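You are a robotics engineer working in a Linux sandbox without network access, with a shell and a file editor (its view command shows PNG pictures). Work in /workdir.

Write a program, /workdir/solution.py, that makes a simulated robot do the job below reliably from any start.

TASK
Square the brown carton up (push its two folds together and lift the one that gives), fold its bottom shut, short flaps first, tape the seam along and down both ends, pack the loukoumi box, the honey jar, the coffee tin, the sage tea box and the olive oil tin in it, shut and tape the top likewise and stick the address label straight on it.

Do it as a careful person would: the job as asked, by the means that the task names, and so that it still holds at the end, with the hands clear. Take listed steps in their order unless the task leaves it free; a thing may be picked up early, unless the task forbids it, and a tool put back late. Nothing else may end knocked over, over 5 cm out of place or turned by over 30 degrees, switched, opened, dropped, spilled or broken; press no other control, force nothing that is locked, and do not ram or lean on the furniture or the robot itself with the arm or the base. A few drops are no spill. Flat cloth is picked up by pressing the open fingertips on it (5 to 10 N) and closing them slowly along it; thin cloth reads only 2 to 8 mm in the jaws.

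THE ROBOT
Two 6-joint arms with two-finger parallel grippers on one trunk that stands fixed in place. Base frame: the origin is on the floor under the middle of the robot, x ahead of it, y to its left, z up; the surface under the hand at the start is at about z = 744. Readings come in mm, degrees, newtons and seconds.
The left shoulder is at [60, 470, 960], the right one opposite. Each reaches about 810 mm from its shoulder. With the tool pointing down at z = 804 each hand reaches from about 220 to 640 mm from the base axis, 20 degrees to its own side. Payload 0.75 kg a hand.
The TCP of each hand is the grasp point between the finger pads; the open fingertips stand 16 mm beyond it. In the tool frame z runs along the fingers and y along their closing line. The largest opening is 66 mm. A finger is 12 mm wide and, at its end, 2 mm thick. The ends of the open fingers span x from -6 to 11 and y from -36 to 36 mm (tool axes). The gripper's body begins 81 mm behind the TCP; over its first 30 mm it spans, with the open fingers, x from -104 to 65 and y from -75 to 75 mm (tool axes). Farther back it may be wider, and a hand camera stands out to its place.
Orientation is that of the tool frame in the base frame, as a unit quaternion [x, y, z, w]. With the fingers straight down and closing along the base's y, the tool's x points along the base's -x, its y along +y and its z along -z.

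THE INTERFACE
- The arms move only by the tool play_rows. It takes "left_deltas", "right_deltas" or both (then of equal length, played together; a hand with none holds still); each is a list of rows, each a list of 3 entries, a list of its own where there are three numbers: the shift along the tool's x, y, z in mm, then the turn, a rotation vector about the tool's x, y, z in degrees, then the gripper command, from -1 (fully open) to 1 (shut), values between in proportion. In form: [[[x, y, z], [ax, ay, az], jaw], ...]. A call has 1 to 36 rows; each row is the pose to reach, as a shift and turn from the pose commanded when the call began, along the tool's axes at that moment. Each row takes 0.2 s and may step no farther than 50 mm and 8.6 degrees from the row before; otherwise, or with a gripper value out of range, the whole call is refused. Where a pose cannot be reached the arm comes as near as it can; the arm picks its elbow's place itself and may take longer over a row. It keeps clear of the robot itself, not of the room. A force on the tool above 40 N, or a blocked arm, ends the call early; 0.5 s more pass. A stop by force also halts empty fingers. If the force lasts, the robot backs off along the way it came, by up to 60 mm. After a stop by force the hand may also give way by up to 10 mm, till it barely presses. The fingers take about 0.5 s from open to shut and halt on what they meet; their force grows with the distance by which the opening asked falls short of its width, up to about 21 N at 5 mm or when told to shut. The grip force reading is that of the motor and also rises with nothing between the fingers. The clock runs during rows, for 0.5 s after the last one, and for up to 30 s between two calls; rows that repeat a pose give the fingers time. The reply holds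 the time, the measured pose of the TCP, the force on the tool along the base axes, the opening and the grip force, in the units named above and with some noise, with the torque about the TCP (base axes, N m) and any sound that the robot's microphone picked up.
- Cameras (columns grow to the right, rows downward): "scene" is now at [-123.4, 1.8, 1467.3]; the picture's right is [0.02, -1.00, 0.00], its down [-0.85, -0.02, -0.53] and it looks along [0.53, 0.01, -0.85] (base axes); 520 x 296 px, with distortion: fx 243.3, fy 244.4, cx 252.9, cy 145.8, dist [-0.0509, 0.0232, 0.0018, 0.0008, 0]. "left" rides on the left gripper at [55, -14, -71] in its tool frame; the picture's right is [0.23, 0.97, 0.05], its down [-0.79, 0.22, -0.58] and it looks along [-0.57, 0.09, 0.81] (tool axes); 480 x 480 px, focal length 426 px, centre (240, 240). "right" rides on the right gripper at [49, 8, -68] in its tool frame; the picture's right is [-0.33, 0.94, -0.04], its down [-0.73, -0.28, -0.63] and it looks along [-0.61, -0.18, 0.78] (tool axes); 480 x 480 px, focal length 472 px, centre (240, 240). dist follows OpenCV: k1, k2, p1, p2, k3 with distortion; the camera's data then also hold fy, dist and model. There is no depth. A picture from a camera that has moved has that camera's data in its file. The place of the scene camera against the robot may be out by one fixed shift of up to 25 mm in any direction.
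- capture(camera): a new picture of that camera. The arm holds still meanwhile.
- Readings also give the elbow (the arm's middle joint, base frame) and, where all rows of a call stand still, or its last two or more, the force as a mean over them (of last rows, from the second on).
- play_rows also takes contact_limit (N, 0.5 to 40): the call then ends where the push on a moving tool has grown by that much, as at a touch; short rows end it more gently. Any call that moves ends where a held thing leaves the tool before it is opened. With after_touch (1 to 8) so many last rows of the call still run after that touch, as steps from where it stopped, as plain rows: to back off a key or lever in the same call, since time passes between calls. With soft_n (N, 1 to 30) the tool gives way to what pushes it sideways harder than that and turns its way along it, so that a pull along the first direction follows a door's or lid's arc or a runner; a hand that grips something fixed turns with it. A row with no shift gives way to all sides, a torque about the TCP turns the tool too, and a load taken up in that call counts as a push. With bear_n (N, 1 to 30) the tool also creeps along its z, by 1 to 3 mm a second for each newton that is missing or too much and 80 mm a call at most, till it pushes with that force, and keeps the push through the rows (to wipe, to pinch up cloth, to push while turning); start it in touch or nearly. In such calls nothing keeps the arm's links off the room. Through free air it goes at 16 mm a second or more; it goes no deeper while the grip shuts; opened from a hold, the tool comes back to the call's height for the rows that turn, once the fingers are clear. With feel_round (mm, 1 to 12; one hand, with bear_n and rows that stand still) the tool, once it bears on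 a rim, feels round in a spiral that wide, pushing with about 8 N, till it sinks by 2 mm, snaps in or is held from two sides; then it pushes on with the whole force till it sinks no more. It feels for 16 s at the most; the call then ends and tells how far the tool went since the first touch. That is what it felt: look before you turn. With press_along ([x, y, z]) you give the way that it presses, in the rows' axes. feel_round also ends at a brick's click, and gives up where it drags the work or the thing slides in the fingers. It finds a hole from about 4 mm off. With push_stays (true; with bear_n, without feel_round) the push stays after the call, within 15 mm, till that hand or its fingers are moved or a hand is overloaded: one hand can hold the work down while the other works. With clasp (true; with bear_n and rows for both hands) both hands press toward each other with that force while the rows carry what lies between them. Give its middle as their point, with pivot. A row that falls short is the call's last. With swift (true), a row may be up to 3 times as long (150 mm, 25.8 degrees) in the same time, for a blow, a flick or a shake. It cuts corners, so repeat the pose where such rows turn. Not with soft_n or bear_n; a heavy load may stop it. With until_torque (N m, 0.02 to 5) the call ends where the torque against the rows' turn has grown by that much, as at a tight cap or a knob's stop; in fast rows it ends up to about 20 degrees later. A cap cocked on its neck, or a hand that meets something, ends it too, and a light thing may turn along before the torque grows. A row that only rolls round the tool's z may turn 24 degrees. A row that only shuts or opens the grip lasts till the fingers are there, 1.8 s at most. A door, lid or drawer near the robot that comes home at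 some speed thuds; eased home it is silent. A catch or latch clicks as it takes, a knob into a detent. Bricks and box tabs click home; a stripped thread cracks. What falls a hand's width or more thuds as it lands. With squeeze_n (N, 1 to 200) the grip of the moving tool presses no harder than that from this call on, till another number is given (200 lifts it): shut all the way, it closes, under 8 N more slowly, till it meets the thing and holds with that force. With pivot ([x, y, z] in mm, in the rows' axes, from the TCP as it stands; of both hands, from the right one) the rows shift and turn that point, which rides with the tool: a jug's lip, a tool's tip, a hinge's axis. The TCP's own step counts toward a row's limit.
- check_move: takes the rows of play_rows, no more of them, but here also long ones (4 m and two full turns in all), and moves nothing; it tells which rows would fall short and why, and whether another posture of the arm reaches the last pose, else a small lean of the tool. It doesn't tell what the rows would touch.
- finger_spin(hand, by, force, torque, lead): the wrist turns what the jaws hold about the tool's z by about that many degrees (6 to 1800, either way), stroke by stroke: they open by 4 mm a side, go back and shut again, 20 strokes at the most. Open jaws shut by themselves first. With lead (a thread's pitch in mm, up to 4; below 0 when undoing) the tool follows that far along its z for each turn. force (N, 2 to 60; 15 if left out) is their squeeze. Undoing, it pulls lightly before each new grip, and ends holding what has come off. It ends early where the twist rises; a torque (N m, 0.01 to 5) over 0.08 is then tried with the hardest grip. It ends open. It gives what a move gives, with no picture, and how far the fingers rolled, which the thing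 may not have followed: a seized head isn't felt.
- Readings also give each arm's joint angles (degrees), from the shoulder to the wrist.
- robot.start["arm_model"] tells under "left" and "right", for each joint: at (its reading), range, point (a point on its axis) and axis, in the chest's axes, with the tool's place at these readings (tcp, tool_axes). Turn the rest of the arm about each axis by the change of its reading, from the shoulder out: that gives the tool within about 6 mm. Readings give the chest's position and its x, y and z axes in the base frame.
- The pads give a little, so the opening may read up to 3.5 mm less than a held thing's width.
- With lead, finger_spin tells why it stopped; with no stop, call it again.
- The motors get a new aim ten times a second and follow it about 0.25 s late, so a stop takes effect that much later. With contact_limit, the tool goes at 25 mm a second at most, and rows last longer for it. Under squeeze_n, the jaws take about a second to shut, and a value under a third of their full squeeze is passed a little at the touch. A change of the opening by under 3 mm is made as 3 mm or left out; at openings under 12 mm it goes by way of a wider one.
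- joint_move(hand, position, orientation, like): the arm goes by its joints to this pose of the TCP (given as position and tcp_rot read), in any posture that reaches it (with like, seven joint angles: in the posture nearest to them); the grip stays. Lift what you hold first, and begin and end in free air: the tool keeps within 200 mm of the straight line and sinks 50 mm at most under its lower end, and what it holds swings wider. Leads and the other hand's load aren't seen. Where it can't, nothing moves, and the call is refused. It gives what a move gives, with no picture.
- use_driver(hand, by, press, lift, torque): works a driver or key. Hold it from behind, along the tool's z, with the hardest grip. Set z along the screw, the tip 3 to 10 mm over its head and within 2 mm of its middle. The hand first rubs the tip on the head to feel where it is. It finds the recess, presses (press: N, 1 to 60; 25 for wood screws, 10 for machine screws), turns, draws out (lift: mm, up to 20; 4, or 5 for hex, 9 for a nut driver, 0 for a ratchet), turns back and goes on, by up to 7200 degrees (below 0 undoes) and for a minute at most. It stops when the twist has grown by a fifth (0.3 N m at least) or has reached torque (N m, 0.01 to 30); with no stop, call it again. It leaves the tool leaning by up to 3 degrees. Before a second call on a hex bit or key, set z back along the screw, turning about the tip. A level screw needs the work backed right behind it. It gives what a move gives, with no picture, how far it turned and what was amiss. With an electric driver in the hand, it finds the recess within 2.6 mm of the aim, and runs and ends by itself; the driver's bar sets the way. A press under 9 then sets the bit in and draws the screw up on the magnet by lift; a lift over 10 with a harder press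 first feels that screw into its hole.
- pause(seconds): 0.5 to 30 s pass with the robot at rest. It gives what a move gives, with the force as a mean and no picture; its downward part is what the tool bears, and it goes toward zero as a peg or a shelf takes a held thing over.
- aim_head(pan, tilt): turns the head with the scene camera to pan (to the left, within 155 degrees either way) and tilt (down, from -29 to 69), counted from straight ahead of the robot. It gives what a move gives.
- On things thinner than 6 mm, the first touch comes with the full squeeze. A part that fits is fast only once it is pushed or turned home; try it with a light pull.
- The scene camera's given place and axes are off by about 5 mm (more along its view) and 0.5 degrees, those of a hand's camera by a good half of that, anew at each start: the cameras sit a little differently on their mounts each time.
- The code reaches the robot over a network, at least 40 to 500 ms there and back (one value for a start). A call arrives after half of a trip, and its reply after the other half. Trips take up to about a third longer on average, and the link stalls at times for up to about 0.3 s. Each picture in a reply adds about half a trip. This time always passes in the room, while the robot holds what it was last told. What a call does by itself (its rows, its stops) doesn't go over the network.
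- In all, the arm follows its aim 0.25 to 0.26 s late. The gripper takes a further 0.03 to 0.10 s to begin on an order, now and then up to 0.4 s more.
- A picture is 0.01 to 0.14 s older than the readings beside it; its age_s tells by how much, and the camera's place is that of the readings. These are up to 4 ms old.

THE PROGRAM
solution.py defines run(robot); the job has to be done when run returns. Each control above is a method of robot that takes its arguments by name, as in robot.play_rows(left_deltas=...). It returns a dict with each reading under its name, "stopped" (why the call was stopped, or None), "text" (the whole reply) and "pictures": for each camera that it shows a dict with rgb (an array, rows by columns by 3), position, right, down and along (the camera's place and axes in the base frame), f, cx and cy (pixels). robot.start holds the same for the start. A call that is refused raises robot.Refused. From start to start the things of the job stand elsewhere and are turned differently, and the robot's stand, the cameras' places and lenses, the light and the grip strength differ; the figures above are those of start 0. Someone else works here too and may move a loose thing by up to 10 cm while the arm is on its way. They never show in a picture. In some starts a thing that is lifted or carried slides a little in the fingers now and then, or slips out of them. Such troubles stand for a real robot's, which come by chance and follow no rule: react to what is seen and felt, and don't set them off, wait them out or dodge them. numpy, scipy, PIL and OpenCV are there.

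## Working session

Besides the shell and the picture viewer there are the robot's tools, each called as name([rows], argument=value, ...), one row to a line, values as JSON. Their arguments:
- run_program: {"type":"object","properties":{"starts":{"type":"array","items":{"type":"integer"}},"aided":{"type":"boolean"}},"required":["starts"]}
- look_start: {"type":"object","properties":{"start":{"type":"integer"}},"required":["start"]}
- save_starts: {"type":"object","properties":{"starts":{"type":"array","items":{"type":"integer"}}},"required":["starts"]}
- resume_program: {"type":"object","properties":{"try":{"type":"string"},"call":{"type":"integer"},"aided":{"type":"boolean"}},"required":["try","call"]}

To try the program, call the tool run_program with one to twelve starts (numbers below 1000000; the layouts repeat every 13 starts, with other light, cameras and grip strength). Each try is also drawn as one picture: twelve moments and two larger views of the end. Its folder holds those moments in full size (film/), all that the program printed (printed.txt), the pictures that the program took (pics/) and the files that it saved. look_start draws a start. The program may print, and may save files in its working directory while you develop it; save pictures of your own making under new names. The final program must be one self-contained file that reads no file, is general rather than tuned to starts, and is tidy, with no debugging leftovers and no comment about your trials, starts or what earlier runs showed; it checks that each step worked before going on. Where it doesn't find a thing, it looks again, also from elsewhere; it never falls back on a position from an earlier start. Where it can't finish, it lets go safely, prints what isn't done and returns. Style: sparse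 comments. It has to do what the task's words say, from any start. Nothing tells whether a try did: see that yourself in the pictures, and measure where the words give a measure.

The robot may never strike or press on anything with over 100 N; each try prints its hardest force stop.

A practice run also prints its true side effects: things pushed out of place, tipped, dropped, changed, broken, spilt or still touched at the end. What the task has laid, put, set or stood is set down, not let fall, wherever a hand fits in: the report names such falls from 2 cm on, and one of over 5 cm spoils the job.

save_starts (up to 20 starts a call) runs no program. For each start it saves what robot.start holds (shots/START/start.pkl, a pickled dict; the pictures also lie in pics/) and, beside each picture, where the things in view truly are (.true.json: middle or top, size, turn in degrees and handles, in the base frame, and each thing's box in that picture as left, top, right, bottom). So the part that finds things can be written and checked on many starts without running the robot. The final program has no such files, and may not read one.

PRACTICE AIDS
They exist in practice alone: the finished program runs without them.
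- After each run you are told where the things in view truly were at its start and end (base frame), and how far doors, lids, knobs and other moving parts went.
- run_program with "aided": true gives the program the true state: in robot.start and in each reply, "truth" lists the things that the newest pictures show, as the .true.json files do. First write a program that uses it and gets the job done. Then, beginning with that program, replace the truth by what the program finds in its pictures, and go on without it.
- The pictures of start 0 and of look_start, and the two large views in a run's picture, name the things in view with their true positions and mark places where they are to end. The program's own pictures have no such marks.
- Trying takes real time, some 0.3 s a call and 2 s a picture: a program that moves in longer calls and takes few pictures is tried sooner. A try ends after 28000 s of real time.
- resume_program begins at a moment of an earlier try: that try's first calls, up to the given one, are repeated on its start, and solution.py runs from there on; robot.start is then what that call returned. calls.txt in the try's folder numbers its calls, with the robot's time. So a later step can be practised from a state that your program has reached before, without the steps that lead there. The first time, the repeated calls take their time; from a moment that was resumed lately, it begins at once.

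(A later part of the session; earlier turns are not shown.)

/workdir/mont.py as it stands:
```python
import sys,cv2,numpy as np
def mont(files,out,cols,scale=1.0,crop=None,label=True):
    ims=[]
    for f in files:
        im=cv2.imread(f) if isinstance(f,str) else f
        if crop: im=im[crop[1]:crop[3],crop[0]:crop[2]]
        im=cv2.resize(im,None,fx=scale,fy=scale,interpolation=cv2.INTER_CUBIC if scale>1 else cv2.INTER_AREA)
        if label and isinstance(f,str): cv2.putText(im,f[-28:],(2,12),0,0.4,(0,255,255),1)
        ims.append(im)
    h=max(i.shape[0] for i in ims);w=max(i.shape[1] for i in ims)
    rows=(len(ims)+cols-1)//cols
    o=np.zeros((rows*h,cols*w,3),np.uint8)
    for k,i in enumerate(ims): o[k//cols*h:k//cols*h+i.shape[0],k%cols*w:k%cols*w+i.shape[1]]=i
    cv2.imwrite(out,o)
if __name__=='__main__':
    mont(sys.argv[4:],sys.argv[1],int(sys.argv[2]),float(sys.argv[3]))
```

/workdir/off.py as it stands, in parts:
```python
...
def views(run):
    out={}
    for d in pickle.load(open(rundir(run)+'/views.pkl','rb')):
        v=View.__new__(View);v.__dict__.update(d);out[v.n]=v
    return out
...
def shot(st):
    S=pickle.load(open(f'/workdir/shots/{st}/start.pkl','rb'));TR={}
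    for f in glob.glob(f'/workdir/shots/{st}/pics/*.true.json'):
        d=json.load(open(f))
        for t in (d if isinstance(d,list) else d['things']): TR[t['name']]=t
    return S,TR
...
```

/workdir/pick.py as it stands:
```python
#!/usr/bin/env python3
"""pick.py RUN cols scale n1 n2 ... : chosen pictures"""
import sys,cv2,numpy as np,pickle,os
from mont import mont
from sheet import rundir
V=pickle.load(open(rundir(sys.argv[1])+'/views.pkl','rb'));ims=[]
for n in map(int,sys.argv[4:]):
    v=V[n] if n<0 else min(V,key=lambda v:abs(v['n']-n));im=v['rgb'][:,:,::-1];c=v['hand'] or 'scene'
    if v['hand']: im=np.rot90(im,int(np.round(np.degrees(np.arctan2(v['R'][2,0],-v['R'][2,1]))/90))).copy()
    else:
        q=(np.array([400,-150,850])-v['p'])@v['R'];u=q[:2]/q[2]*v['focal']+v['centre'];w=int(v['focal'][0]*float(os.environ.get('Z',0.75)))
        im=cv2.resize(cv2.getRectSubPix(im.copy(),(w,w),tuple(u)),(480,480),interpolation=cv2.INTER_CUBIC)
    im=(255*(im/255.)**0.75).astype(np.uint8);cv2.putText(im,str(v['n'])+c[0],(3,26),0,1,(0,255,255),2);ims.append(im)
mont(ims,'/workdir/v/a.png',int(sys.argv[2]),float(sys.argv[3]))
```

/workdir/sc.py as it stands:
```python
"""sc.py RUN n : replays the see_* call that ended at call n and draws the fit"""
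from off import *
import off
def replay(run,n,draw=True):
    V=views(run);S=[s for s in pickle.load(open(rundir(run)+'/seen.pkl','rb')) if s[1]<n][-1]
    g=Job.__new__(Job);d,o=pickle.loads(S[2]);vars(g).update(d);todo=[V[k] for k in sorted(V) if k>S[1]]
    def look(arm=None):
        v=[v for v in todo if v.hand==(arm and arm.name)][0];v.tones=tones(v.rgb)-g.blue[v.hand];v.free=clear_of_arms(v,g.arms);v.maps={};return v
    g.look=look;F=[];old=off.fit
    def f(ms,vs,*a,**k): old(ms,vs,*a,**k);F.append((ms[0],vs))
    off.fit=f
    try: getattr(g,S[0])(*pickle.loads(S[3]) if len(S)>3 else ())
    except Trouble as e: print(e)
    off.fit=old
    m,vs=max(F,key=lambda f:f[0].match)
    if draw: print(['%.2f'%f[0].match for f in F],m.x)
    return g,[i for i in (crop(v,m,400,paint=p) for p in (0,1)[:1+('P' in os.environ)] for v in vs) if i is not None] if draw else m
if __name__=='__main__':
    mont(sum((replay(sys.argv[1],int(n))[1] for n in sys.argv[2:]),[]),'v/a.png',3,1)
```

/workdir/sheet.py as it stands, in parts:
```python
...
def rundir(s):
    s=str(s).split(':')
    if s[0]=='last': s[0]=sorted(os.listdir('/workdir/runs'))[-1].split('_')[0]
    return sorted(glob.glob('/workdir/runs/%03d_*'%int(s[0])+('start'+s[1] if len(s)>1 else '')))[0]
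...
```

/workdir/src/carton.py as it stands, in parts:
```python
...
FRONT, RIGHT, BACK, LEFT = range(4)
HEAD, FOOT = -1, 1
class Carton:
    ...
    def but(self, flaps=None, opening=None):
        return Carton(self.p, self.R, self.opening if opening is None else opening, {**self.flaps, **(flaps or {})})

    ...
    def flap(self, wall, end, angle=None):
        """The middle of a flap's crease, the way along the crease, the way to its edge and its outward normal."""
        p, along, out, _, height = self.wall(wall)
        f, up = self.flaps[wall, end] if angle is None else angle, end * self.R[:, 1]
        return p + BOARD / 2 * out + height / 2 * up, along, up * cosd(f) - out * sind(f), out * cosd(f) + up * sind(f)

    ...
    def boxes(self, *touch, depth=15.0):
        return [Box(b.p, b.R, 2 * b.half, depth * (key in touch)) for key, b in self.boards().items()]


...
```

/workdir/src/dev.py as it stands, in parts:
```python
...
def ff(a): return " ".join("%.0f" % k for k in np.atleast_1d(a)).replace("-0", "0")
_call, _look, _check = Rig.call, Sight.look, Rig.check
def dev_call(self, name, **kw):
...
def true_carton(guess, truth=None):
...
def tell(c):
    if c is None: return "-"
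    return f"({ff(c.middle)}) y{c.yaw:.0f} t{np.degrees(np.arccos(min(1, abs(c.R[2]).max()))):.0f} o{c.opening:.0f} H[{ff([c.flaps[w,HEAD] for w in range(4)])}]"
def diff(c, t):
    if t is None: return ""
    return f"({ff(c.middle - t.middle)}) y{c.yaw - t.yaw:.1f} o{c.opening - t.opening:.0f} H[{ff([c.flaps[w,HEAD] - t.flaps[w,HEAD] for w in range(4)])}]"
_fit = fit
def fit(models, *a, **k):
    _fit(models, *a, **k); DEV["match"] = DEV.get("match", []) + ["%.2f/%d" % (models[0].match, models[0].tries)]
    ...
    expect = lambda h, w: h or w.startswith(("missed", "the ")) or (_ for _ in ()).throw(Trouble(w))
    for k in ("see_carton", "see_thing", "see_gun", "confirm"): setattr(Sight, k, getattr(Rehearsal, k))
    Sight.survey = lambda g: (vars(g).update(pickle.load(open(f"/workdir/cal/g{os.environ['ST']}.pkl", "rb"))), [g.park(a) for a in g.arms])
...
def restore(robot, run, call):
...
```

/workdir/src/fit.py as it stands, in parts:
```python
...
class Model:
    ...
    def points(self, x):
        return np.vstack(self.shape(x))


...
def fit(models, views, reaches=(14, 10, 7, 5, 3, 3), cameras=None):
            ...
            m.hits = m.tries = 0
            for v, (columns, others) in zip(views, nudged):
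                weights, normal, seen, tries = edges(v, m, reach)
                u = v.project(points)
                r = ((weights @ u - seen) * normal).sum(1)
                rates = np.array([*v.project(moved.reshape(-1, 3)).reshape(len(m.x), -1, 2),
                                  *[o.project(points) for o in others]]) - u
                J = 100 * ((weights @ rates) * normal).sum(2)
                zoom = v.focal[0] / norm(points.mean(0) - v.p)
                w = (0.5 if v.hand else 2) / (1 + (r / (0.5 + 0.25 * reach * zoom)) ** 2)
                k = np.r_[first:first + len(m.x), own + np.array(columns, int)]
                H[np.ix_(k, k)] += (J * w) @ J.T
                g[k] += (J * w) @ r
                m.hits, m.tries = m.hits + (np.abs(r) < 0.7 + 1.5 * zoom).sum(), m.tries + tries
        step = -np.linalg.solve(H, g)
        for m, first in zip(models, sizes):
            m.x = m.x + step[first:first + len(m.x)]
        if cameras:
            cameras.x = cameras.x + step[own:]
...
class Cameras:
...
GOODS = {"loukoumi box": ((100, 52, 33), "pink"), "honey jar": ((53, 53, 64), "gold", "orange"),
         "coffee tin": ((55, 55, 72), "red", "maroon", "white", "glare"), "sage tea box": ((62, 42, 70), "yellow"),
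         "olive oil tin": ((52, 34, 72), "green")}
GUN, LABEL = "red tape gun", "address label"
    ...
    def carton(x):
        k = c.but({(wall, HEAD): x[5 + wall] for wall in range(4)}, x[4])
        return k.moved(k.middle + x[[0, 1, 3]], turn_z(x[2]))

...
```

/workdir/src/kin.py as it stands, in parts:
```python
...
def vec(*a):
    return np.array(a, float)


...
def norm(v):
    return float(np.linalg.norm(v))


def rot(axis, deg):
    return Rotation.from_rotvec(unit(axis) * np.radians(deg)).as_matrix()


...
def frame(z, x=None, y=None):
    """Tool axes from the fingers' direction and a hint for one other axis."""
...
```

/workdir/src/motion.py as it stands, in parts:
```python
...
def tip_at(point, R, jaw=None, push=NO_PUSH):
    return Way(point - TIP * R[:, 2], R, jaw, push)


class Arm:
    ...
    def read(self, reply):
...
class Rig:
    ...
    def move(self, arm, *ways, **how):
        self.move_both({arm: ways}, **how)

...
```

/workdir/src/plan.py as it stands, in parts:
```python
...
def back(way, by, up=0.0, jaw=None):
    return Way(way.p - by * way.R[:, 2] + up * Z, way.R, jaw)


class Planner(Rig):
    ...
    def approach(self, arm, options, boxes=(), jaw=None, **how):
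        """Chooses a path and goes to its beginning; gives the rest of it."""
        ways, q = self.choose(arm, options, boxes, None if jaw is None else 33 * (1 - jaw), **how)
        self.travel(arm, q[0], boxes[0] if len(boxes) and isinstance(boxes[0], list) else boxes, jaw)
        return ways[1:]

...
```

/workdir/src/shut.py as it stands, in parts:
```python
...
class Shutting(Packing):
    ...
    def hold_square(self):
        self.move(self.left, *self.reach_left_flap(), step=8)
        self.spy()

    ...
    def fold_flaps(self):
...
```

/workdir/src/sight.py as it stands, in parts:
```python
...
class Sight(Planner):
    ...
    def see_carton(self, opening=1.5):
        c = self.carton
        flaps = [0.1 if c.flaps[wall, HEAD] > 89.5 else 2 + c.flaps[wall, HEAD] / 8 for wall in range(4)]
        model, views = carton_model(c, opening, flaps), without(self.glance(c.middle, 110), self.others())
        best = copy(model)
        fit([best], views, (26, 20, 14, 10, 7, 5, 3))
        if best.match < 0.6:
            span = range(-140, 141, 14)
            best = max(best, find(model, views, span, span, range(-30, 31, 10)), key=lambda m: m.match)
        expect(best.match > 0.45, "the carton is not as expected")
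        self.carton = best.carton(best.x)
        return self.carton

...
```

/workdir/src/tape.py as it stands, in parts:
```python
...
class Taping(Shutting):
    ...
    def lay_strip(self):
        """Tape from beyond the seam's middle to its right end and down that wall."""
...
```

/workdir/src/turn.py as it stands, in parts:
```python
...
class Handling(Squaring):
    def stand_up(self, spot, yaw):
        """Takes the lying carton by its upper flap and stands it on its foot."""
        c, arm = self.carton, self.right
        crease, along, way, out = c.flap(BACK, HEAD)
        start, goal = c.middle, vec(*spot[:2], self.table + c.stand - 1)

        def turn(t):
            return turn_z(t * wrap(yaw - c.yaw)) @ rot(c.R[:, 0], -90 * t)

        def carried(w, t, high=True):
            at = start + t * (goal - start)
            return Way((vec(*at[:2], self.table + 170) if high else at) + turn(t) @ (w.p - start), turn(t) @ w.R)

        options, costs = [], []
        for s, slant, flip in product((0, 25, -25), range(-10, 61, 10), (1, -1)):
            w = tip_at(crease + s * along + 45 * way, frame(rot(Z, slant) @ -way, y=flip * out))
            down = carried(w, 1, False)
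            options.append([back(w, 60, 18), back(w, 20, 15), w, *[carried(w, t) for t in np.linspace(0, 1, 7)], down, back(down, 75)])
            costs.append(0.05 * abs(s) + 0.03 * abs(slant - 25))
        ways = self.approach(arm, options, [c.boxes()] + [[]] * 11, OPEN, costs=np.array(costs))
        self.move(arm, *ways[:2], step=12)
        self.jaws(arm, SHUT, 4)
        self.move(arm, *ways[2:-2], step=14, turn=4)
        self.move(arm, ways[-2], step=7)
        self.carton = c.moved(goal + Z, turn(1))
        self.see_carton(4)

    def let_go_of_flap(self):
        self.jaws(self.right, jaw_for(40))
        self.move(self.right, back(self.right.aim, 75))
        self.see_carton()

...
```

View /workdir/v/a.png

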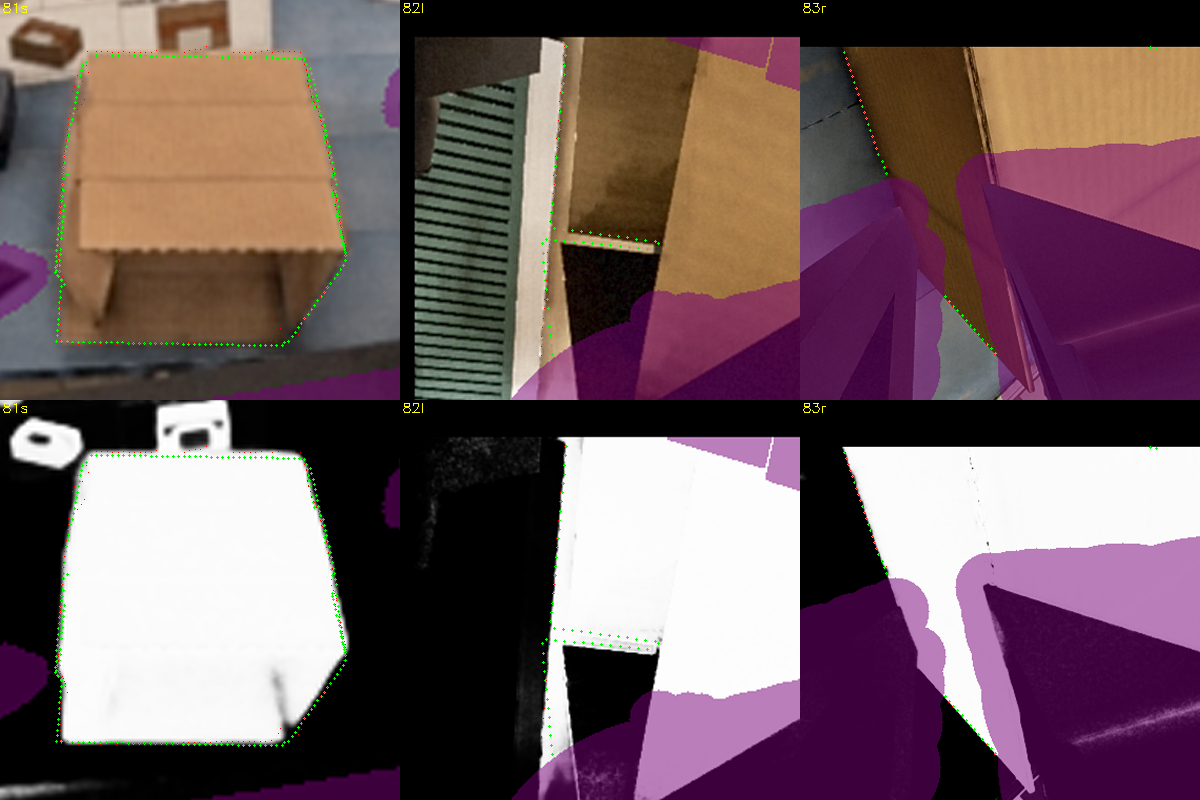

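```bash
cd /workdir && cat >> off.py <<'E'
DEV={}
_d=open('/workdir/src/dev.py').read()
exec(_d[_d.index('def ff('):_d.index('_call, _look')]+_d[_d.index('NAMES ='):_d.index('_fit = fit')])
E
cat > sce.py <<'E'
"""sce.py RUN... : errors of all see_carton calls"""
from sc import *
E=[]
for run in sys.argv[1:]:
    V=views(run)
    for S in pickle.load(open(rundir(run)+'/seen.pkl','rb')):
        if S[0]!='see_carton': continue
        g,m=replay(run,S[1]+1,False);DEV['off']=pickle.loads(S[2])[1]
        T={}
        for k in range(S[1]+1,S[1]+4):
            if k not in V: break
            T.update(V[k].truth)
        t=T and true_carton(g.carton,T)
        if t:
            e=np.abs(np.array([b.p for b in g.carton.but({k:0 for k in t.flaps}).boxes()])-[b.p for b in t.but({k:0 for k in t.flaps}).boxes()])[:,:2].max();E.append(e)
            if e>float(os.environ.get('E',0)): print(run,S[1]+1,'%.2f'%m.match,tell(g.carton),'err',diff(g.carton,t))
print(len(E),np.percentile(E,[50,80,90]))
E
python3 sce.py 74 79 81; python3 - <<'E'
s=open('src/fit.py').read()
s=s.replace('''                zoom = v.focal[0] / norm(points.mean(0) - v.p)
                w = (0.5 if v.hand else 2) / (1 + (r / (0.5 + 0.25 * reach * zoom)) ** 2)
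''','''                zoom = v.focal[0] / np.linalg.norm(weights @ points - v.p, axis=1)
                w = (0.5 if v.hand else 2) / (1 + (r / (0.5 + 0.25 * reach * zoom)) ** 2) / (1 if cameras else 1 + zoom ** 3)
''')
open('src/fit.py','w').write(s)
s=open('src/sight.py').read()
s=s.replace("else 2 + c.flaps[wall, HEAD] / 8","else 0.6 + abs(c.flaps[wall, HEAD]) / 12")
open('src/sight.py','w').write(s)
E
python3 sce.py 74 79 81
```

```text
74 67 0.86 (390 -199 786) y-97 t0 o38 H[1 -1 0 -1] err (0 -2 -1) y-0.5 o-0 H[0 -1 0 -1]
74 74 0.77 (389 -197 816) y-96 t0 o94 H[1 1 -1 2] err (0 0 0) y-0.3 o0 H[1 1 -1 2]
74 81 0.70 (426 -202 815) y-114 t0 o80 H[0 0 -3 34] err (0 0 -2) y-0.7 o-1 H[2 0 -1 4]
74 93 0.69 (398 -166 864) y-92 t0 o80 H[-2 1 -2 31] err (-1 0 -1) y0.0 o0 H[1 1 0 1]
the carton is not as expected
74 99 0.18 (398 -166 864) y-92 t0 o80 H[-2 54 -2 54] err (-44 68 -66) y-28.5 o23 H[54 49 0 23]
79 67 0.89 (389 -198 787) y-96 t0 o39 H[1 -1 1 -3] err (0 -2 0) y0.0 o0 H[1 -1 1 -3]
79 74 0.78 (388 -196 816) y-97 t0 o94 H[1 1 0 1] err (-1 0 0) y-0.3 o0 H[1 1 0 1]
79 81 0.80 (391 -183 816) y-98 t0 o81 H[-1 0 -1 28] err (-1 0 -2) y-0.5 o-0 H[2 0 0 -4]
81 67 0.89 (389 -198 787) y-96 t0 o39 H[1 -1 1 -3] err (0 -2 0) y0.0 o0 H[1 -1 1 -3]
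81 74 0.75 (388 -196 816) y-97 t0 o94 H[1 0 0 3] err (-1 0 0) y-0.2 o0 H[1 0 0 3]
81 81 0.73 (384 -195 815) y-100 t0 o80 H[7 3 -3 39] err (-8 1 -2) y-1.2 o-1 H[10 3 -2 7]
11 [ 2.9  3.1 10.5]
74 67 0.87 (390 -199 785) y-97 t0 o38 H[0 0 0 0] err (1 -2 -1) y-0.5 o-1 H[0 0 0 0]
74 74 0.75 (390 -197 816) y-96 t0 o94 H[0 0 0 0] err (0 0 0) y0.1 o0 H[0 0 0 0]
74 81 0.71 (425 -202 815) y-114 t0 o81 H[0 1 -1 55] err (-1 1 -2) y-0.6 o-0 H[3 1 0 25]
74 93 0.69 (398 -166 864) y-92 t0 o80 H[0 0 -2 31] err (-1 0 -1) y0.2 o0 H[3 0 0 1]
the carton is not as expected
74 99 0.18 (398 -166 864) y-92 t0 o80 H[-2 54 -2 54] err (-44 68 -66) y-28.5 o23 H[54 49 0 23]
79 67 0.86 (389 -197 786) y-97 t0 o38 H[0 0 0 0] err (1 -2 -1) y-0.2 o-0 H[0 0 0 0]
79 74 0.80 (389 -196 816) y-97 t0 o94 H[0 0 0 0] err (0 0 0) y-0.1 o0 H[0 0 0 0]
79 81 0.80 (391 -183 816) y-98 t0 o81 H[0 1 -1 36] err (-2 0 -2) y-0.4 o-0 H[3 1 1 4]
81 67 0.86 (389 -197 786) y-97 t0 o38 H[0 0 0 0] err (1 -2 -1) y-0.2 o-0 H[0 0 0 0]
81 74 0.74 (389 -197 816) y-96 t0 o93 H[0 0 0 0] err (0 -1 0) y0.2 o-0 H[0 0 0 0]
81 81 0.71 (388 -195 815) y-100 t0 o81 H[1 1 -1 37] err (-4 1 -2) y-0.9 o-0 H[5 1 1 4]
11 [2.1 3.1 6. ]
```

```bash
cd /workdir && python3 - <<'E'
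s=open('src/turn.py').read()
a=s.index("        options, costs = [], []\n        for s, slant");b=s.index("        ways = self.approach(arm, options, [c.boxes()] + [[]] * 11")
s=s[:a]+'''        def hold(s, slant, flip, dip=0):
            crease, along, way, out = c.flap(BACK, HEAD, -dip)
            return tip_at(crease + s * along + 45 * way, frame(rot(out, slant) @ -way, y=flip * out))

        options, costs = [], []
        for s, slant, flip, dip in product((0, 25, -25), range(-10, 61, 10), (1, -1), (0, 12, 24)):
            w, first = hold(s, slant, flip), back(hold(s, slant, flip, dip), 0, 15 - 0.9 * dip)
            down = carried(w, 1, False)
            options.append([back(first, 55), back(first, 20), hold(s, slant, flip, dip),
                            *[carried(w, t) for t in np.linspace(dip / 90, 1, 7)], down, back(down, 75)])
            costs.append(0.05 * abs(s) + 0.03 * abs(slant - 25) + 0.1 * dip)
'''+s[b:]
s=s.replace('''        crease, along, way, out = c.flap(BACK, HEAD)
        start, goal''','''        start, goal''')
s=s.replace("OPEN, costs=np.array(costs))\n        self.move(arm, *ways[:2], step=12)","OPEN, costs=np.array(costs), room=8)\n        self.move(arm, *ways[:2], step=12)")
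open('src/turn.py','w').write(s)
E
cat > e2.py <<'E'
def main(robot):
    g=restore(robot,'081_start4',84)
    g.stand_up(vec(400,-170,0),-92)
    g.hold_square();g.let_go_of_flap();g.fold_flaps();g.lay_strip()
    return g
E
./mk e2.py && python3 dry.py 4; grep -e chose -e == /tmp/dry4/log.txt | tail -22 | cut -c1-130
```

```text
4 == 131 end 2s
== 84 stand_up 400 -170 0 -92 0s
   chose r 17 of 144 score -6.4 gap 20.8 tilt 10 toward 88 [ 29.  25.  58.   9.  92. -58.]
== 89 hold_square  0s
   chose l 3 of 30 score -1.1 gap 8.1 tilt 38 toward -102 [52. 44. 61. 36. 54. 24.]
== 94 fold_flaps  1s
   chose r 0 of 6 score -4.7 gap 35.6 tilt 42 toward 120 [ 13.  20. 102.  41.  77.  78.]
   chose l 158 of 256 score -6.4 gap 2.4 tilt 55 toward -92 [46. 48. 57. 55. 45. 14.]
   chose r 0 of 6 score -3.7 gap 24.0 tilt 42 toward 56 [ 21.  -2. 132.  62.  26.  72.]
== 111 lay_strip  1s
   chose r 3 of 75 score -5.2 gap 18.4 tilt 0 toward 11 [-32.  -9. 111.   0.  78. -42.]
   chose l 4 of 18 score -0.7 gap 23.4 tilt 45 toward -67 [ 56.  35.  74.  17.  27. -23.]
== 131 end 2s
```

resume_program(try="081_start4", call=84, aided=true)

```text
start 4: the program ran to its end; ended at 365 s after 70 calls; force stops 0; side effects: none; picture: runs/082_start4/film.png
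truly, at the start (base frame, mm): brown carton middle [390.0, -136.0, 732.0], turned -97.0 degrees; loukoumi box middle [420.0, 97.0, 747.0], turned -3.0 degrees; brown carton inside top [346.0, -131.0, 814.0], turned -97.0 degrees; honey jar middle [545.0, 193.0, 764.0], turned -148.0 degrees; coffee tin middle [626.0, 147.0, 769.0], turned 13.0 degrees; sage tea box middle [335.0, 221.0, 766.0], turned -85.0 degrees; olive oil tin middle [404.0, 190.0, 769.0], turned 115.0 degrees; address label middle [553.0, 41.0, 806.0], turned -103.0 degrees; brown carton left bottom flap middle [308.0, -86.0, 739.0], turned to 0.0 degrees (shut 90.0, open 0.0); brown carton front bottom flap middle [299.0, -126.0, 732.0], turned to 0.0 degrees (shut 90.0, open 0.0); brown carton left wall middle [395.0, -96.0, 739.0], turned to 2.0 degrees (shut 90.0, open 0.0); label feeder middle [578.0, 36.0, 768.0], turned -103.0 degrees; brown carton back bottom flap middle [281.0, -284.0, 742.0], turned to 0.0 degrees (shut 90.0, open 0.0); brown carton left top flap middle [482.0, -107.0, 739.0], turned to 0.0 degrees (shut 90.0, open 0.0); brown carton back wall middle [372.0, -295.0, 742.0], turned to 178.0 degrees (shut 90.0, open 0.0); brown carton front top flap middle [481.0, -147.0, 732.0], turned to 0.0 degrees (shut 90.0, open 0.0)
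truly, at the end (base frame, mm): brown carton middle [332.0, -200.0, 862.0], turned -88.0 degrees; loukoumi box middle [420.0, 97.0, 747.0], turned -3.0 degrees; honey jar middle [545.0, 193.0, 764.0], turned -148.0 degrees; coffee tin middle [626.0, 147.0, 769.0], turned 13.0 degrees; sage tea box middle [335.0, 221.0, 766.0], turned -85.0 degrees; olive oil tin middle [404.0, 190.0, 769.0], turned 115.0 degrees; address label middle [553.0, 41.0, 806.0], turned -103.0 degrees; brown carton left bottom flap middle [409.0, -119.0, 909.0], turned to 88.9 degrees (shut 90.0, open 0.0); red tape gun middle [401.0, -601.0, 759.0], turned 10.0 degrees; brown carton front bottom flap middle [364.0, -199.0, 937.0], turned to 53.2 degrees (shut 90.0, open 0.0); brown carton left wall middle [409.0, -79.0, 862.0], turned to 87.6 degrees (shut 90.0, open 0.0); brown carton back bottom flap middle [464.0, -202.0, 939.0], turned to 49.7 degrees (shut 90.0, open 0.0); brown carton back wall middle [495.0, -200.0, 862.0], turned to 92.4 degrees (shut 90.0, open 0.0); brown carton right bottom flap middle [418.0, -281.0, 909.0], turned to 88.8 degrees (shut 90.0, open 0.0); brown carton left top flap middle [409.0, -79.0, 774.0], turned to 0.0 degrees (shut 90.0, open 0.0); brown carton front top flap middle [333.0, -200.0, 771.0], turned to 1.1 degrees (shut 90.0, open 0.0)
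truly, parts that move: brown carton left bottom flap turns from 90 (shut) to 0 (open) degrees: 0 at the start, 0 to 117.3 on the way, 88.9 at the end; brown carton front bottom flap turns from 90 (shut) to 0 (open) degrees: 0 at the start, -4.4 to 90.3 on the way, 53.2 at the end; brown carton left wall turns from 90 (shut) to 0 (open) degrees: 2 at the start, 2 to 94.7 on the way, 87.6 at the end; brown carton back bottom flap turns from 90 (shut) to 0 (open) degrees: 0 at the start, -10.6 to 90.3 on the way, 49.7 at the end; brown carton left top flap turns from 90 (shut) to 0 (open) degrees: 0 at the start, 0 to 0 on the way, 0 at the end; brown carton back wall turns from 90 (shut) to 0 (open) degrees: 178 at the start, 85.3 to 178 on the way, 92.4 at the end; brown carton front top flap turns from 90 (shut) to 0 (open) degrees: 0 at the start, 0 to 6.3 on the way, 1.1 at the end; brown carton right top flap turns from 90 (shut) to 0 (open) degrees: -0 at the start, -0 to -0 on the way, -0 at the end
```

```bash
cd /workdir && ./lc
```

```text
== 84 stand_up 400 -170 0 -92 51s
 C 91 (405 -170 864) y-92 t0 o79 H[6 1 -1 39] 0.64/308 err (0 0 -2) y0.1 o-0 H[11 1 -3 7]
== 91 hold_square 69s
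 spy 94 (404 -184 865) y-92 t0 o88 H[-2 0 1 116] tips -101 -6 -34 | 3 -107 81 F -1 3 6 | 4 0 19
 C 99 (404 -185 864) y-92 t0 o88 H[6 2 1 90] 0.71/423 err (0 -1 -1) y-0.7 o1 H[8 2 0 -26]
== 99 fold_flaps 85s
 spy 104 (412 -176 864) y-87 t0 o88 H[-1 100 1 117] tips -98 -3 -36 | 84 -45 52 F -3 7 6 | 4 0 15
 spy 107 (397 -181 864) y-93 t0 o91 H[-1 90 90 117] tips -97 -2 -34 | 66 -58 9 F -3 4 4 | -10 -4 25
 spy 115 (400 -181 865) y-93 t0 o91 H[-1 100 90 90] tips -76 -51 40 | 67 -44 -58 F 0 0 15 | -2 0 14
 spy 118 (415 -180 864) y-89 t0 o89 H[90 nan 90 90] tips -76 -51 36 | 60 -60 -7 F 0 0 13 | 1 2 26
 C 122 (415 -193 864) y-87 t0 o89 H[46 88 52 85] 0.76/487 err (-1 -1 0) y0.3 o0 H[-1 0 0 -3]
== 122 lay_strip 146s
 T 123 red tape gun 408 -598 762 0.89/100 None
 G 131 -11 -36 237 0.52/115 true -6 -35 238
 C 135 (415 -198 864) y-88 t0 o87 H[90 90 90 90] 0.60/294 0.60/294 err (-1 0 -1) y-0.1 o-0 H[0 0 37 0]
 G 138 -8 -36 237 0.41/149 true -3 -35 238
 spy 140 (415 -198 865) y-88 t0 o88 H[90 90 51 90] roller s 113 z 0 o -8 lean 36 F 3 -3 16 | -8 3 -4
142 !! rip, rip
 spy 143 (417 -197 865) y-87 t0 o88 H[90 90 50 90] roller s 136 z -78 o -9 lean 75 F 2 -2 18 | 0 -6 0
145 !! snap
 spy 146 (417 -197 865) y-87 t0 o88 H[90 90 50 90] roller s 255 z -47 o -6 lean 10 F 3 -3 18 | 2 -1 -10
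 T 152 red tape gun 408 -598 762 0.80/56 err -1 -1 0 tilt 0
 C 154 (418 -198 864) y-87 t0 o88 H[90 90 90 90] 0.68/390 err (-1 -1 0) y0.3 o0 H[37 1 40 1]
== 154 end 234s
```

```bash
cd /workdir && ./lg | sed -n '/^ spy 118/,/^ G 138/p' | cut -c1-140; python3 pick.py 82 4 0.65 120 121 133 134 137 138 140 143
```

```text
 spy 118 (415 -180 864) y-89 t0 o89 H[90 nan 90 90] tips -76 -51 36 | 60 -60 -7 F 0 0 13 | 1 2 26
119 l p [441 -76 1021] e [-0.7 0.8 3.7] [-0.1 -0.3 -0.1] q [43 40 59 65 49 7] F [2 -2 -5] w 0.0
119 r p [395 -271 1019] e [0.9 0.8 -1.4] [-0.2 0.1 0 ] q [19 -13 123 36 43 96] F [0 2 -6] w 66.0
120 pic scene
121 pic left
122 pic right
 C 122 (415 -193 864) y-87 t0 o89 H[46 88 52 85] 0.76/487 err (-1 -1 0) y0.3 o0 H[-1 0 0 -3]
== 122 lay_strip 146s
123 pic scene
 T 123 red tape gun 408 -598 762 0.89/100 None
 chose r 3 of 75 score -5.2 gap 18.4 tilt 0 toward 11 [-32 -9 111 0 78 -42]
124 r p [318 -632 846] e [-2.2 -1.2 -0.9] [-0.5 0.2 0.5] q [-51 1 145 64 35 -122] F [1 -1 4] w 66.0
125 r p [320 -632 803] e [-0.2 -1.5 1.4] [-0 0.2 -0.1] q [-51 11 146 81 32 -141] F [-0 -2 4] w 66.0
126 r p [321 -632 761] e [0 -1.4 -0.6] [-0.1 0.1 -0 ] q [-51 22 145 98 32 -161] F [-4 3 5] w 66.0
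127 r p [321 -632 761] e [0.8 -1.1 -0.8] [0 -0.2 0.2] q [-51 22 145 98 32 -161] F [-3 2 6] w 21.4
128 r p [320 -629 915] e [-0.7 1.7 -2.5] [-0.1 0.4 0.5] q [-57 -10 144 62 48 -118] F [1 -0 -10] w 21.8
129 r p [320 -631 1006] e [-0.1 -0.3 -1.6] [0.3 0.1 -0.2] q [-32 -9 111 -2 80 -45] F [-7 4 -7] w 21.8
130 pic scene
131 pic right
 G 131 -11 -36 237 0.52/115 true -6 -35 238
 chose l 4 of 18 score -0.8 gap 22.9 tilt 45 toward -62 [57 37 70 6 28 -9]
132 l p [406 -88 1011] e [1.5 0.7 0.8] [0.1 -0.2 -0.1] q [57 34 61 6 40 -11] F [12 -17 2] w 65.7
133 l p [406 -88 932] e [2 0.9 1.2] [-1 1.3 1.3] q [57 37 71 9 27 -12] F [2 -4 15] w 65.7
134 pic scene
135 pic left
 C 135 (415 -198 864) y-88 t0 o87 H[90 90 90 90] 0.60/294 0.60/294 err (-1 0 -1) y-0.1 o-0 H[0 0 37 0]
136 r p [413 -274 1172] e [-0.8 2 -0.4] [0.5 0.3 0.3] q [11 4 73 37 98 12] F [-3 -1 -2] w 21.8
137 pic scene
138 pic right
 G 138 -8 -36 237 0.41/149 true -3 -35 238
```

View /workdir/v/a.png

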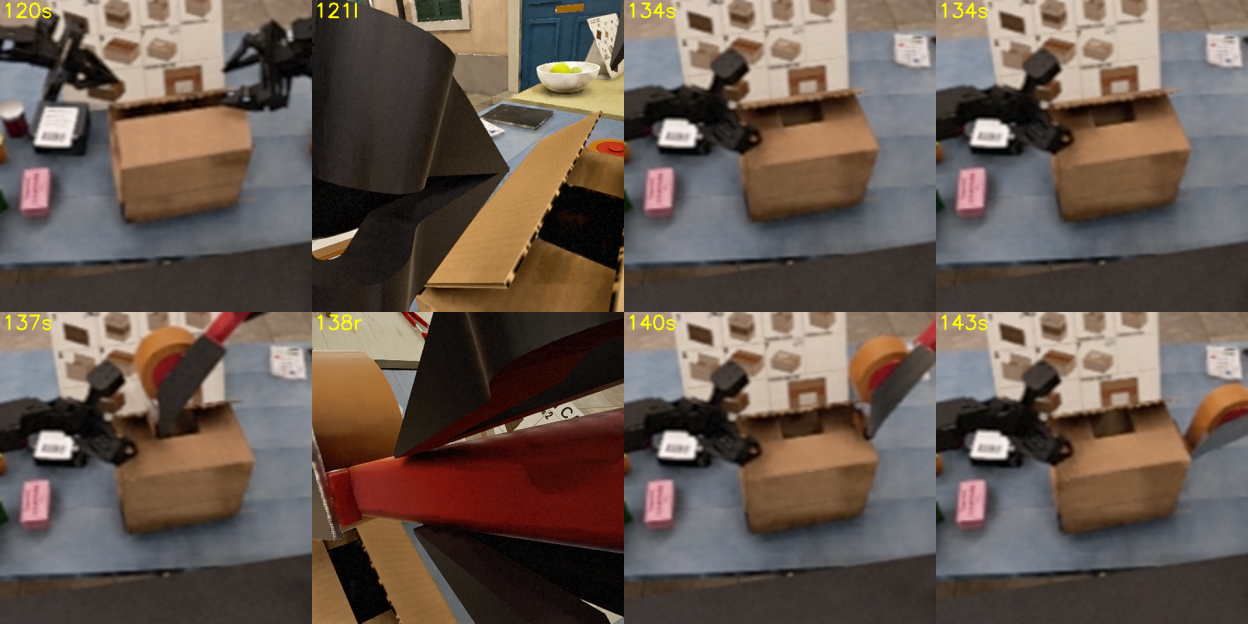

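```bash
cd /workdir && python3 sc.py 82 135 154
```

```text
['0.60', '0.60'] [-0.5 -2.5 -1.1 -0.  87.3 90.  90.  90.  90. ]
['0.68'] [ 3.  -0.6  0.6 -0.  87.9 90.  90.  90.  90. ]
```

View /workdir/v/a.png

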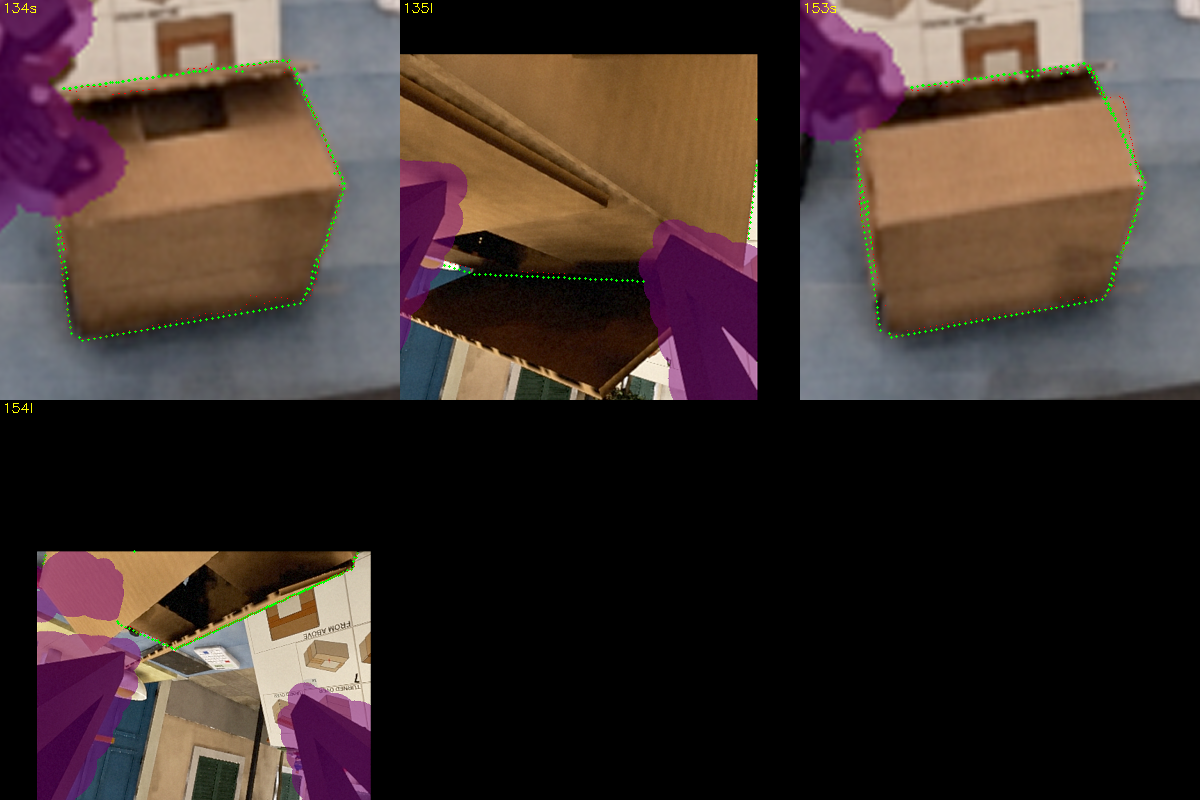

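```bash
cd /workdir && ls shots | sort -n | tr '\n' ' '; python3 - <<'E'
from off import *
for s in sorted(map(int,os.listdir('shots')),key=lambda s:(s%13,s)):
    S,T=shot(s)
    print(s,' '.join(f"{k[:3]}({T[k]['centre'][0]:.0f},{T[k]['centre'][1]:.0f})y{T[k]['yaw']:.0f}"+('t%d'%T[k]['tilt'] if T[k]['tilt']>2 else '') if k in T else '-' for k in ['brown carton',*GOODS,LABEL,GUN]))
E
```

```text
0 1 2 3 4 5 6 7 8 9 10 11 12 0 - lou(358,102)y27 hon(561,271)y-93 cof(426,236)y5 sag(335,230)y-167 oli(671,144)y-80 add(486,102)y-76 -
1 bro(457,-129)y-91 lou(330,147)y-108 hon(419,130)y-179 cof(550,115)y-69 sag(400,317)y-157 oli(270,275)y2 add(519,220)y-86 -
2 - lou(449,97)y67 hon(397,288)y61 cof(449,226)y116 sag(521,31)y-22 oli(603,247)y-44 add(540,130)y-85 -
3 - lou(358,63)y173 hon(461,13)y-168 cof(420,298)y-4 sag(583,60)y40 oli(387,153)y-159 add(595,176)y-103 -
4 bro(390,-136)y-97 lou(420,97)y-3 hon(545,193)y-148 cof(626,147)y13 sag(335,221)y-85 oli(404,190)y115 add(553,41)y-103 -
5 bro(494,-184)y-95 lou(431,92)y173 hon(307,100)y-133 cof(357,285)y4 sag(567,227)y-168 oli(439,173)y-158 add(575,116)y-103 -
6 - lou(293,139)y126 hon(382,77)y154 cof(436,216)y58 sag(415,337)y27 oli(314,350)y-105 add(579,48)y-64 -
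7 - lou(457,-18)y-104 hon(342,134)y-47 cof(450,245)y-13 sag(356,223)y66 oli(518,182)y-124 add(563,23)y-103 -
8 - lou(338,90)y-1 hon(553,243)y12 cof(425,229)y162 sag(333,235)y-49 oli(420,41)y59 add(539,100)y-82 -
9 bro(413,-163)y-124 lou(318,124)y-92 hon(311,305)y-83 cof(536,244)y155 sag(414,277)y136 oli(404,88)y-55 add(573,97)y-100 -
10 - lou(347,160)y122 hon(489,50)y-56 cof(473,127)y110 sag(418,274)y180 oli(611,225)y-10 add(663,129)y-106 -
11 bro(495,-64)y-96 lou(436,376)y146 hon(338,278)y80 cof(572,84)y-65 sag(361,137)y-27 oli(457,148)y-100 add(563,202)y-79 -
12 - lou(324,170)y-137 hon(502,300)y-70 cof(301,334)y-174 sag(430,264)y-172 oli(426,141)y178 add(566,154)y-87 -
```

save_starts(starts=[13,26,17,30])

```text
shots/13: start.pkl, pics/000_scene.true.json, pics/000_right.true.json, pics/000_left.true.json
shots/26: start.pkl, pics/000_scene.true.json, pics/000_right.true.json, pics/000_left.true.json
shots/17: start.pkl, pics/000_scene.true.json, pics/000_right.true.json, pics/000_left.true.json
shots/30: start.pkl, pics/000_scene.true.json, pics/000_right.true.json, pics/000_left.true.json
```

```bash
cd /workdir && python3 - <<'E'
from off import *
for s in (0,13,26,4,17,30):
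    S,T=shot(s)
    print(s,' '.join(f"{k[:3]}({T[k]['centre'][0]:.0f},{T[k]['centre'][1]:.0f},{T[k]['centre'][2]:.0f})y{T[k]['yaw']:.0f}"+('t%d'%T[k]['tilt'] if T[k]['tilt']>2 else '') if k in T else '-' for k in ['brown carton',*GOODS,LABEL,GUN]),T['loukoumi box']['size'])
for k in GOODS: print(k,np.percentile([shot(s)[1][k]['size'] for s in range(13)],[0,100],axis=0).ravel())
E
```

```text
0 - lou(358,102,761)y27 hon(561,271,775)y-93 cof(426,236,782)y5 sag(335,230,779)y-167 oli(671,144,782)y-80 add(486,102,819)y-76 - [100.0, 52.0, 34.0]
13 bro(462,-140,746)y-81 lou(358,102,761)y27 hon(561,271,775)y-93 cof(426,236,782)y5 sag(335,230,779)y-167 oli(671,144,782)y-80 add(486,102,819)y-76 - [100.0, 52.0, 34.0]
26 bro(462,-140,746)y-81 lou(358,102,761)y27 hon(561,271,775)y-93 cof(426,236,782)y5 sag(335,230,779)y-167 oli(671,144,782)y-80 add(486,102,819)y-76 - [100.0, 52.0, 34.0]
4 bro(390,-136,732)y-97 lou(420,97,747)y-3 hon(545,193,764)y-148 cof(626,147,769)y13 sag(335,221,766)y-85 oli(404,190,769)y115 add(553,41,806)y-103 - [101.0, 52.0, 34.0]
17 bro(390,-136,732)y-97 lou(420,97,747)y-3 hon(545,193,764)y-148 cof(626,148,769)y13 sag(335,222,766)y-85 oli(404,190,769)y115 add(553,42,806)y-103 - [101.0, 52.0, 34.0]
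30 bro(390,-136,732)y-97 lou(420,97,747)y-3 hon(545,193,764)y-148 cof(626,147,769)y13 sag(335,221,766)y-85 oli(404,190,769)y115 add(553,41,806)y-103 - [101.0, 52.0, 34.0]
loukoumi box [ 93.  48.  31. 107.  55.  36.]
honey jar [50. 50. 60. 56. 56. 67.]
coffee tin [51. 51. 67. 59. 59. 78.]
sage tea box [57. 39. 65. 66. 45. 75.]
olive oil tin [48. 32. 67. 56. 37. 78.]
```

```bash
cd /workdir && wc -l src/*.py && cat mk && cat e1.py e2.py && cat dry.py
```

```text
   157 src/calib.py
    91 src/carton.py
   156 src/dev.py
    96 src/dev0.py
   276 src/fit.py
    76 src/job.py
   141 src/kin.py
    73 src/label.py
   202 src/motion.py
   110 src/pack.py
   205 src/plan.py
    89 src/shut.py
   223 src/sight.py
    99 src/square.py
    99 src/tape.py
   111 src/turn.py
  2204 total
#!/bin/bash
cd /workdir; cat src/{kin,calib,motion,plan,carton,fit,sight,square,turn,pack,shut,tape,label,job,dev}.py "$@" > solution.py; python3 -m py_compile solution.py
def main(robot):
    g=Job(robot);g.survey();k=g.place_for_squaring();log('goal',tell(k))
    if norm(k.p-g.carton.p)>10: g.drag(k)
    g.unfold();g.lock()
    return g
def main(robot):
    g=restore(robot,'081_start4',84)
    g.stand_up(vec(400,-170,0),-92)
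    g.hold_square();g.let_go_of_flap();g.fold_flaps();g.lay_strip()
    return g
"""dry.py START | RUN[:start] CALL : kinematic dry run of solution.py"""
import sys,os,pickle,json,glob,runpy,copy
from off import *
class Fake:
    class Refused(Exception): pass
    def __init__(s):
        s.start=S;s.s={k:v for k,v in S.items() if k not in('pictures','truth')};s.s['text']='time';s.s['stopped']=None;s.t=0
    def put(s,h,p,R,near=None):
        near=np.delete(near or s.s[h+'_joint angles'],2)
        q=sorted(postures(h,p,R),key=lambda q:np.abs(wrap(q-near)).sum())[0]
        s.s[h+'_joint angles']=np.insert(q,2,0).tolist();s.s[h+'_position']=p.tolist();s.s[h+'_tcp_rot']=Rotation.from_matrix(R).as_quat().tolist()
    def joint_move(s,hand,position,orientation,like):
        s.put(hand,vec(*position),Rotation.from_quat(orientation).as_matrix(),like);return dict(s.s)
    def play_rows(s,**k):
        for h in SIDE:
            p,R=vec(*s.s[h+'_position']),Rotation.from_quat(s.s[h+'_tcp_rot']).as_matrix();pd,pr=np.zeros(3),np.eye(3)
            for d,r,j in k.get(h+'_deltas',[]):
                if norm(d-pd)>50 or norm(logm(pr.T@expm(r)))>8.6: raise s.Refused(f'row too long {h} {norm(d-pd):.0f} {norm(logm(pr.T@expm(r))):.1f} row {k[h+"_deltas"].index([d,r,j])}')
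                pd,pr=vec(*d),expm(r);s.put(h,p+R@pd,R@pr);s.s[h+'_grip_width']=33*(1-j)
        return dict(s.s)
    def capture(s,camera): return dict(pictures=S['pictures'],truth=S['truth'])
    def aim_head(s,**k): return dict(s.s)
    pause=aim_head
for st in sys.argv[1:]:
    S=shot(int(st))[0];S['truth']=[];os.environ['ST']=st
    os.makedirs('/tmp/dry'+st,exist_ok=True);os.chdir('/tmp/dry'+st)
    G={'__name__':'sol'};exec(compile(open('/workdir/solution.py').read(),'/workdir/solution.py','exec'),G);G['run'](Fake())
    print(st,open('log.txt').read().strip().split(chr(10))[-1],flush=True)
```

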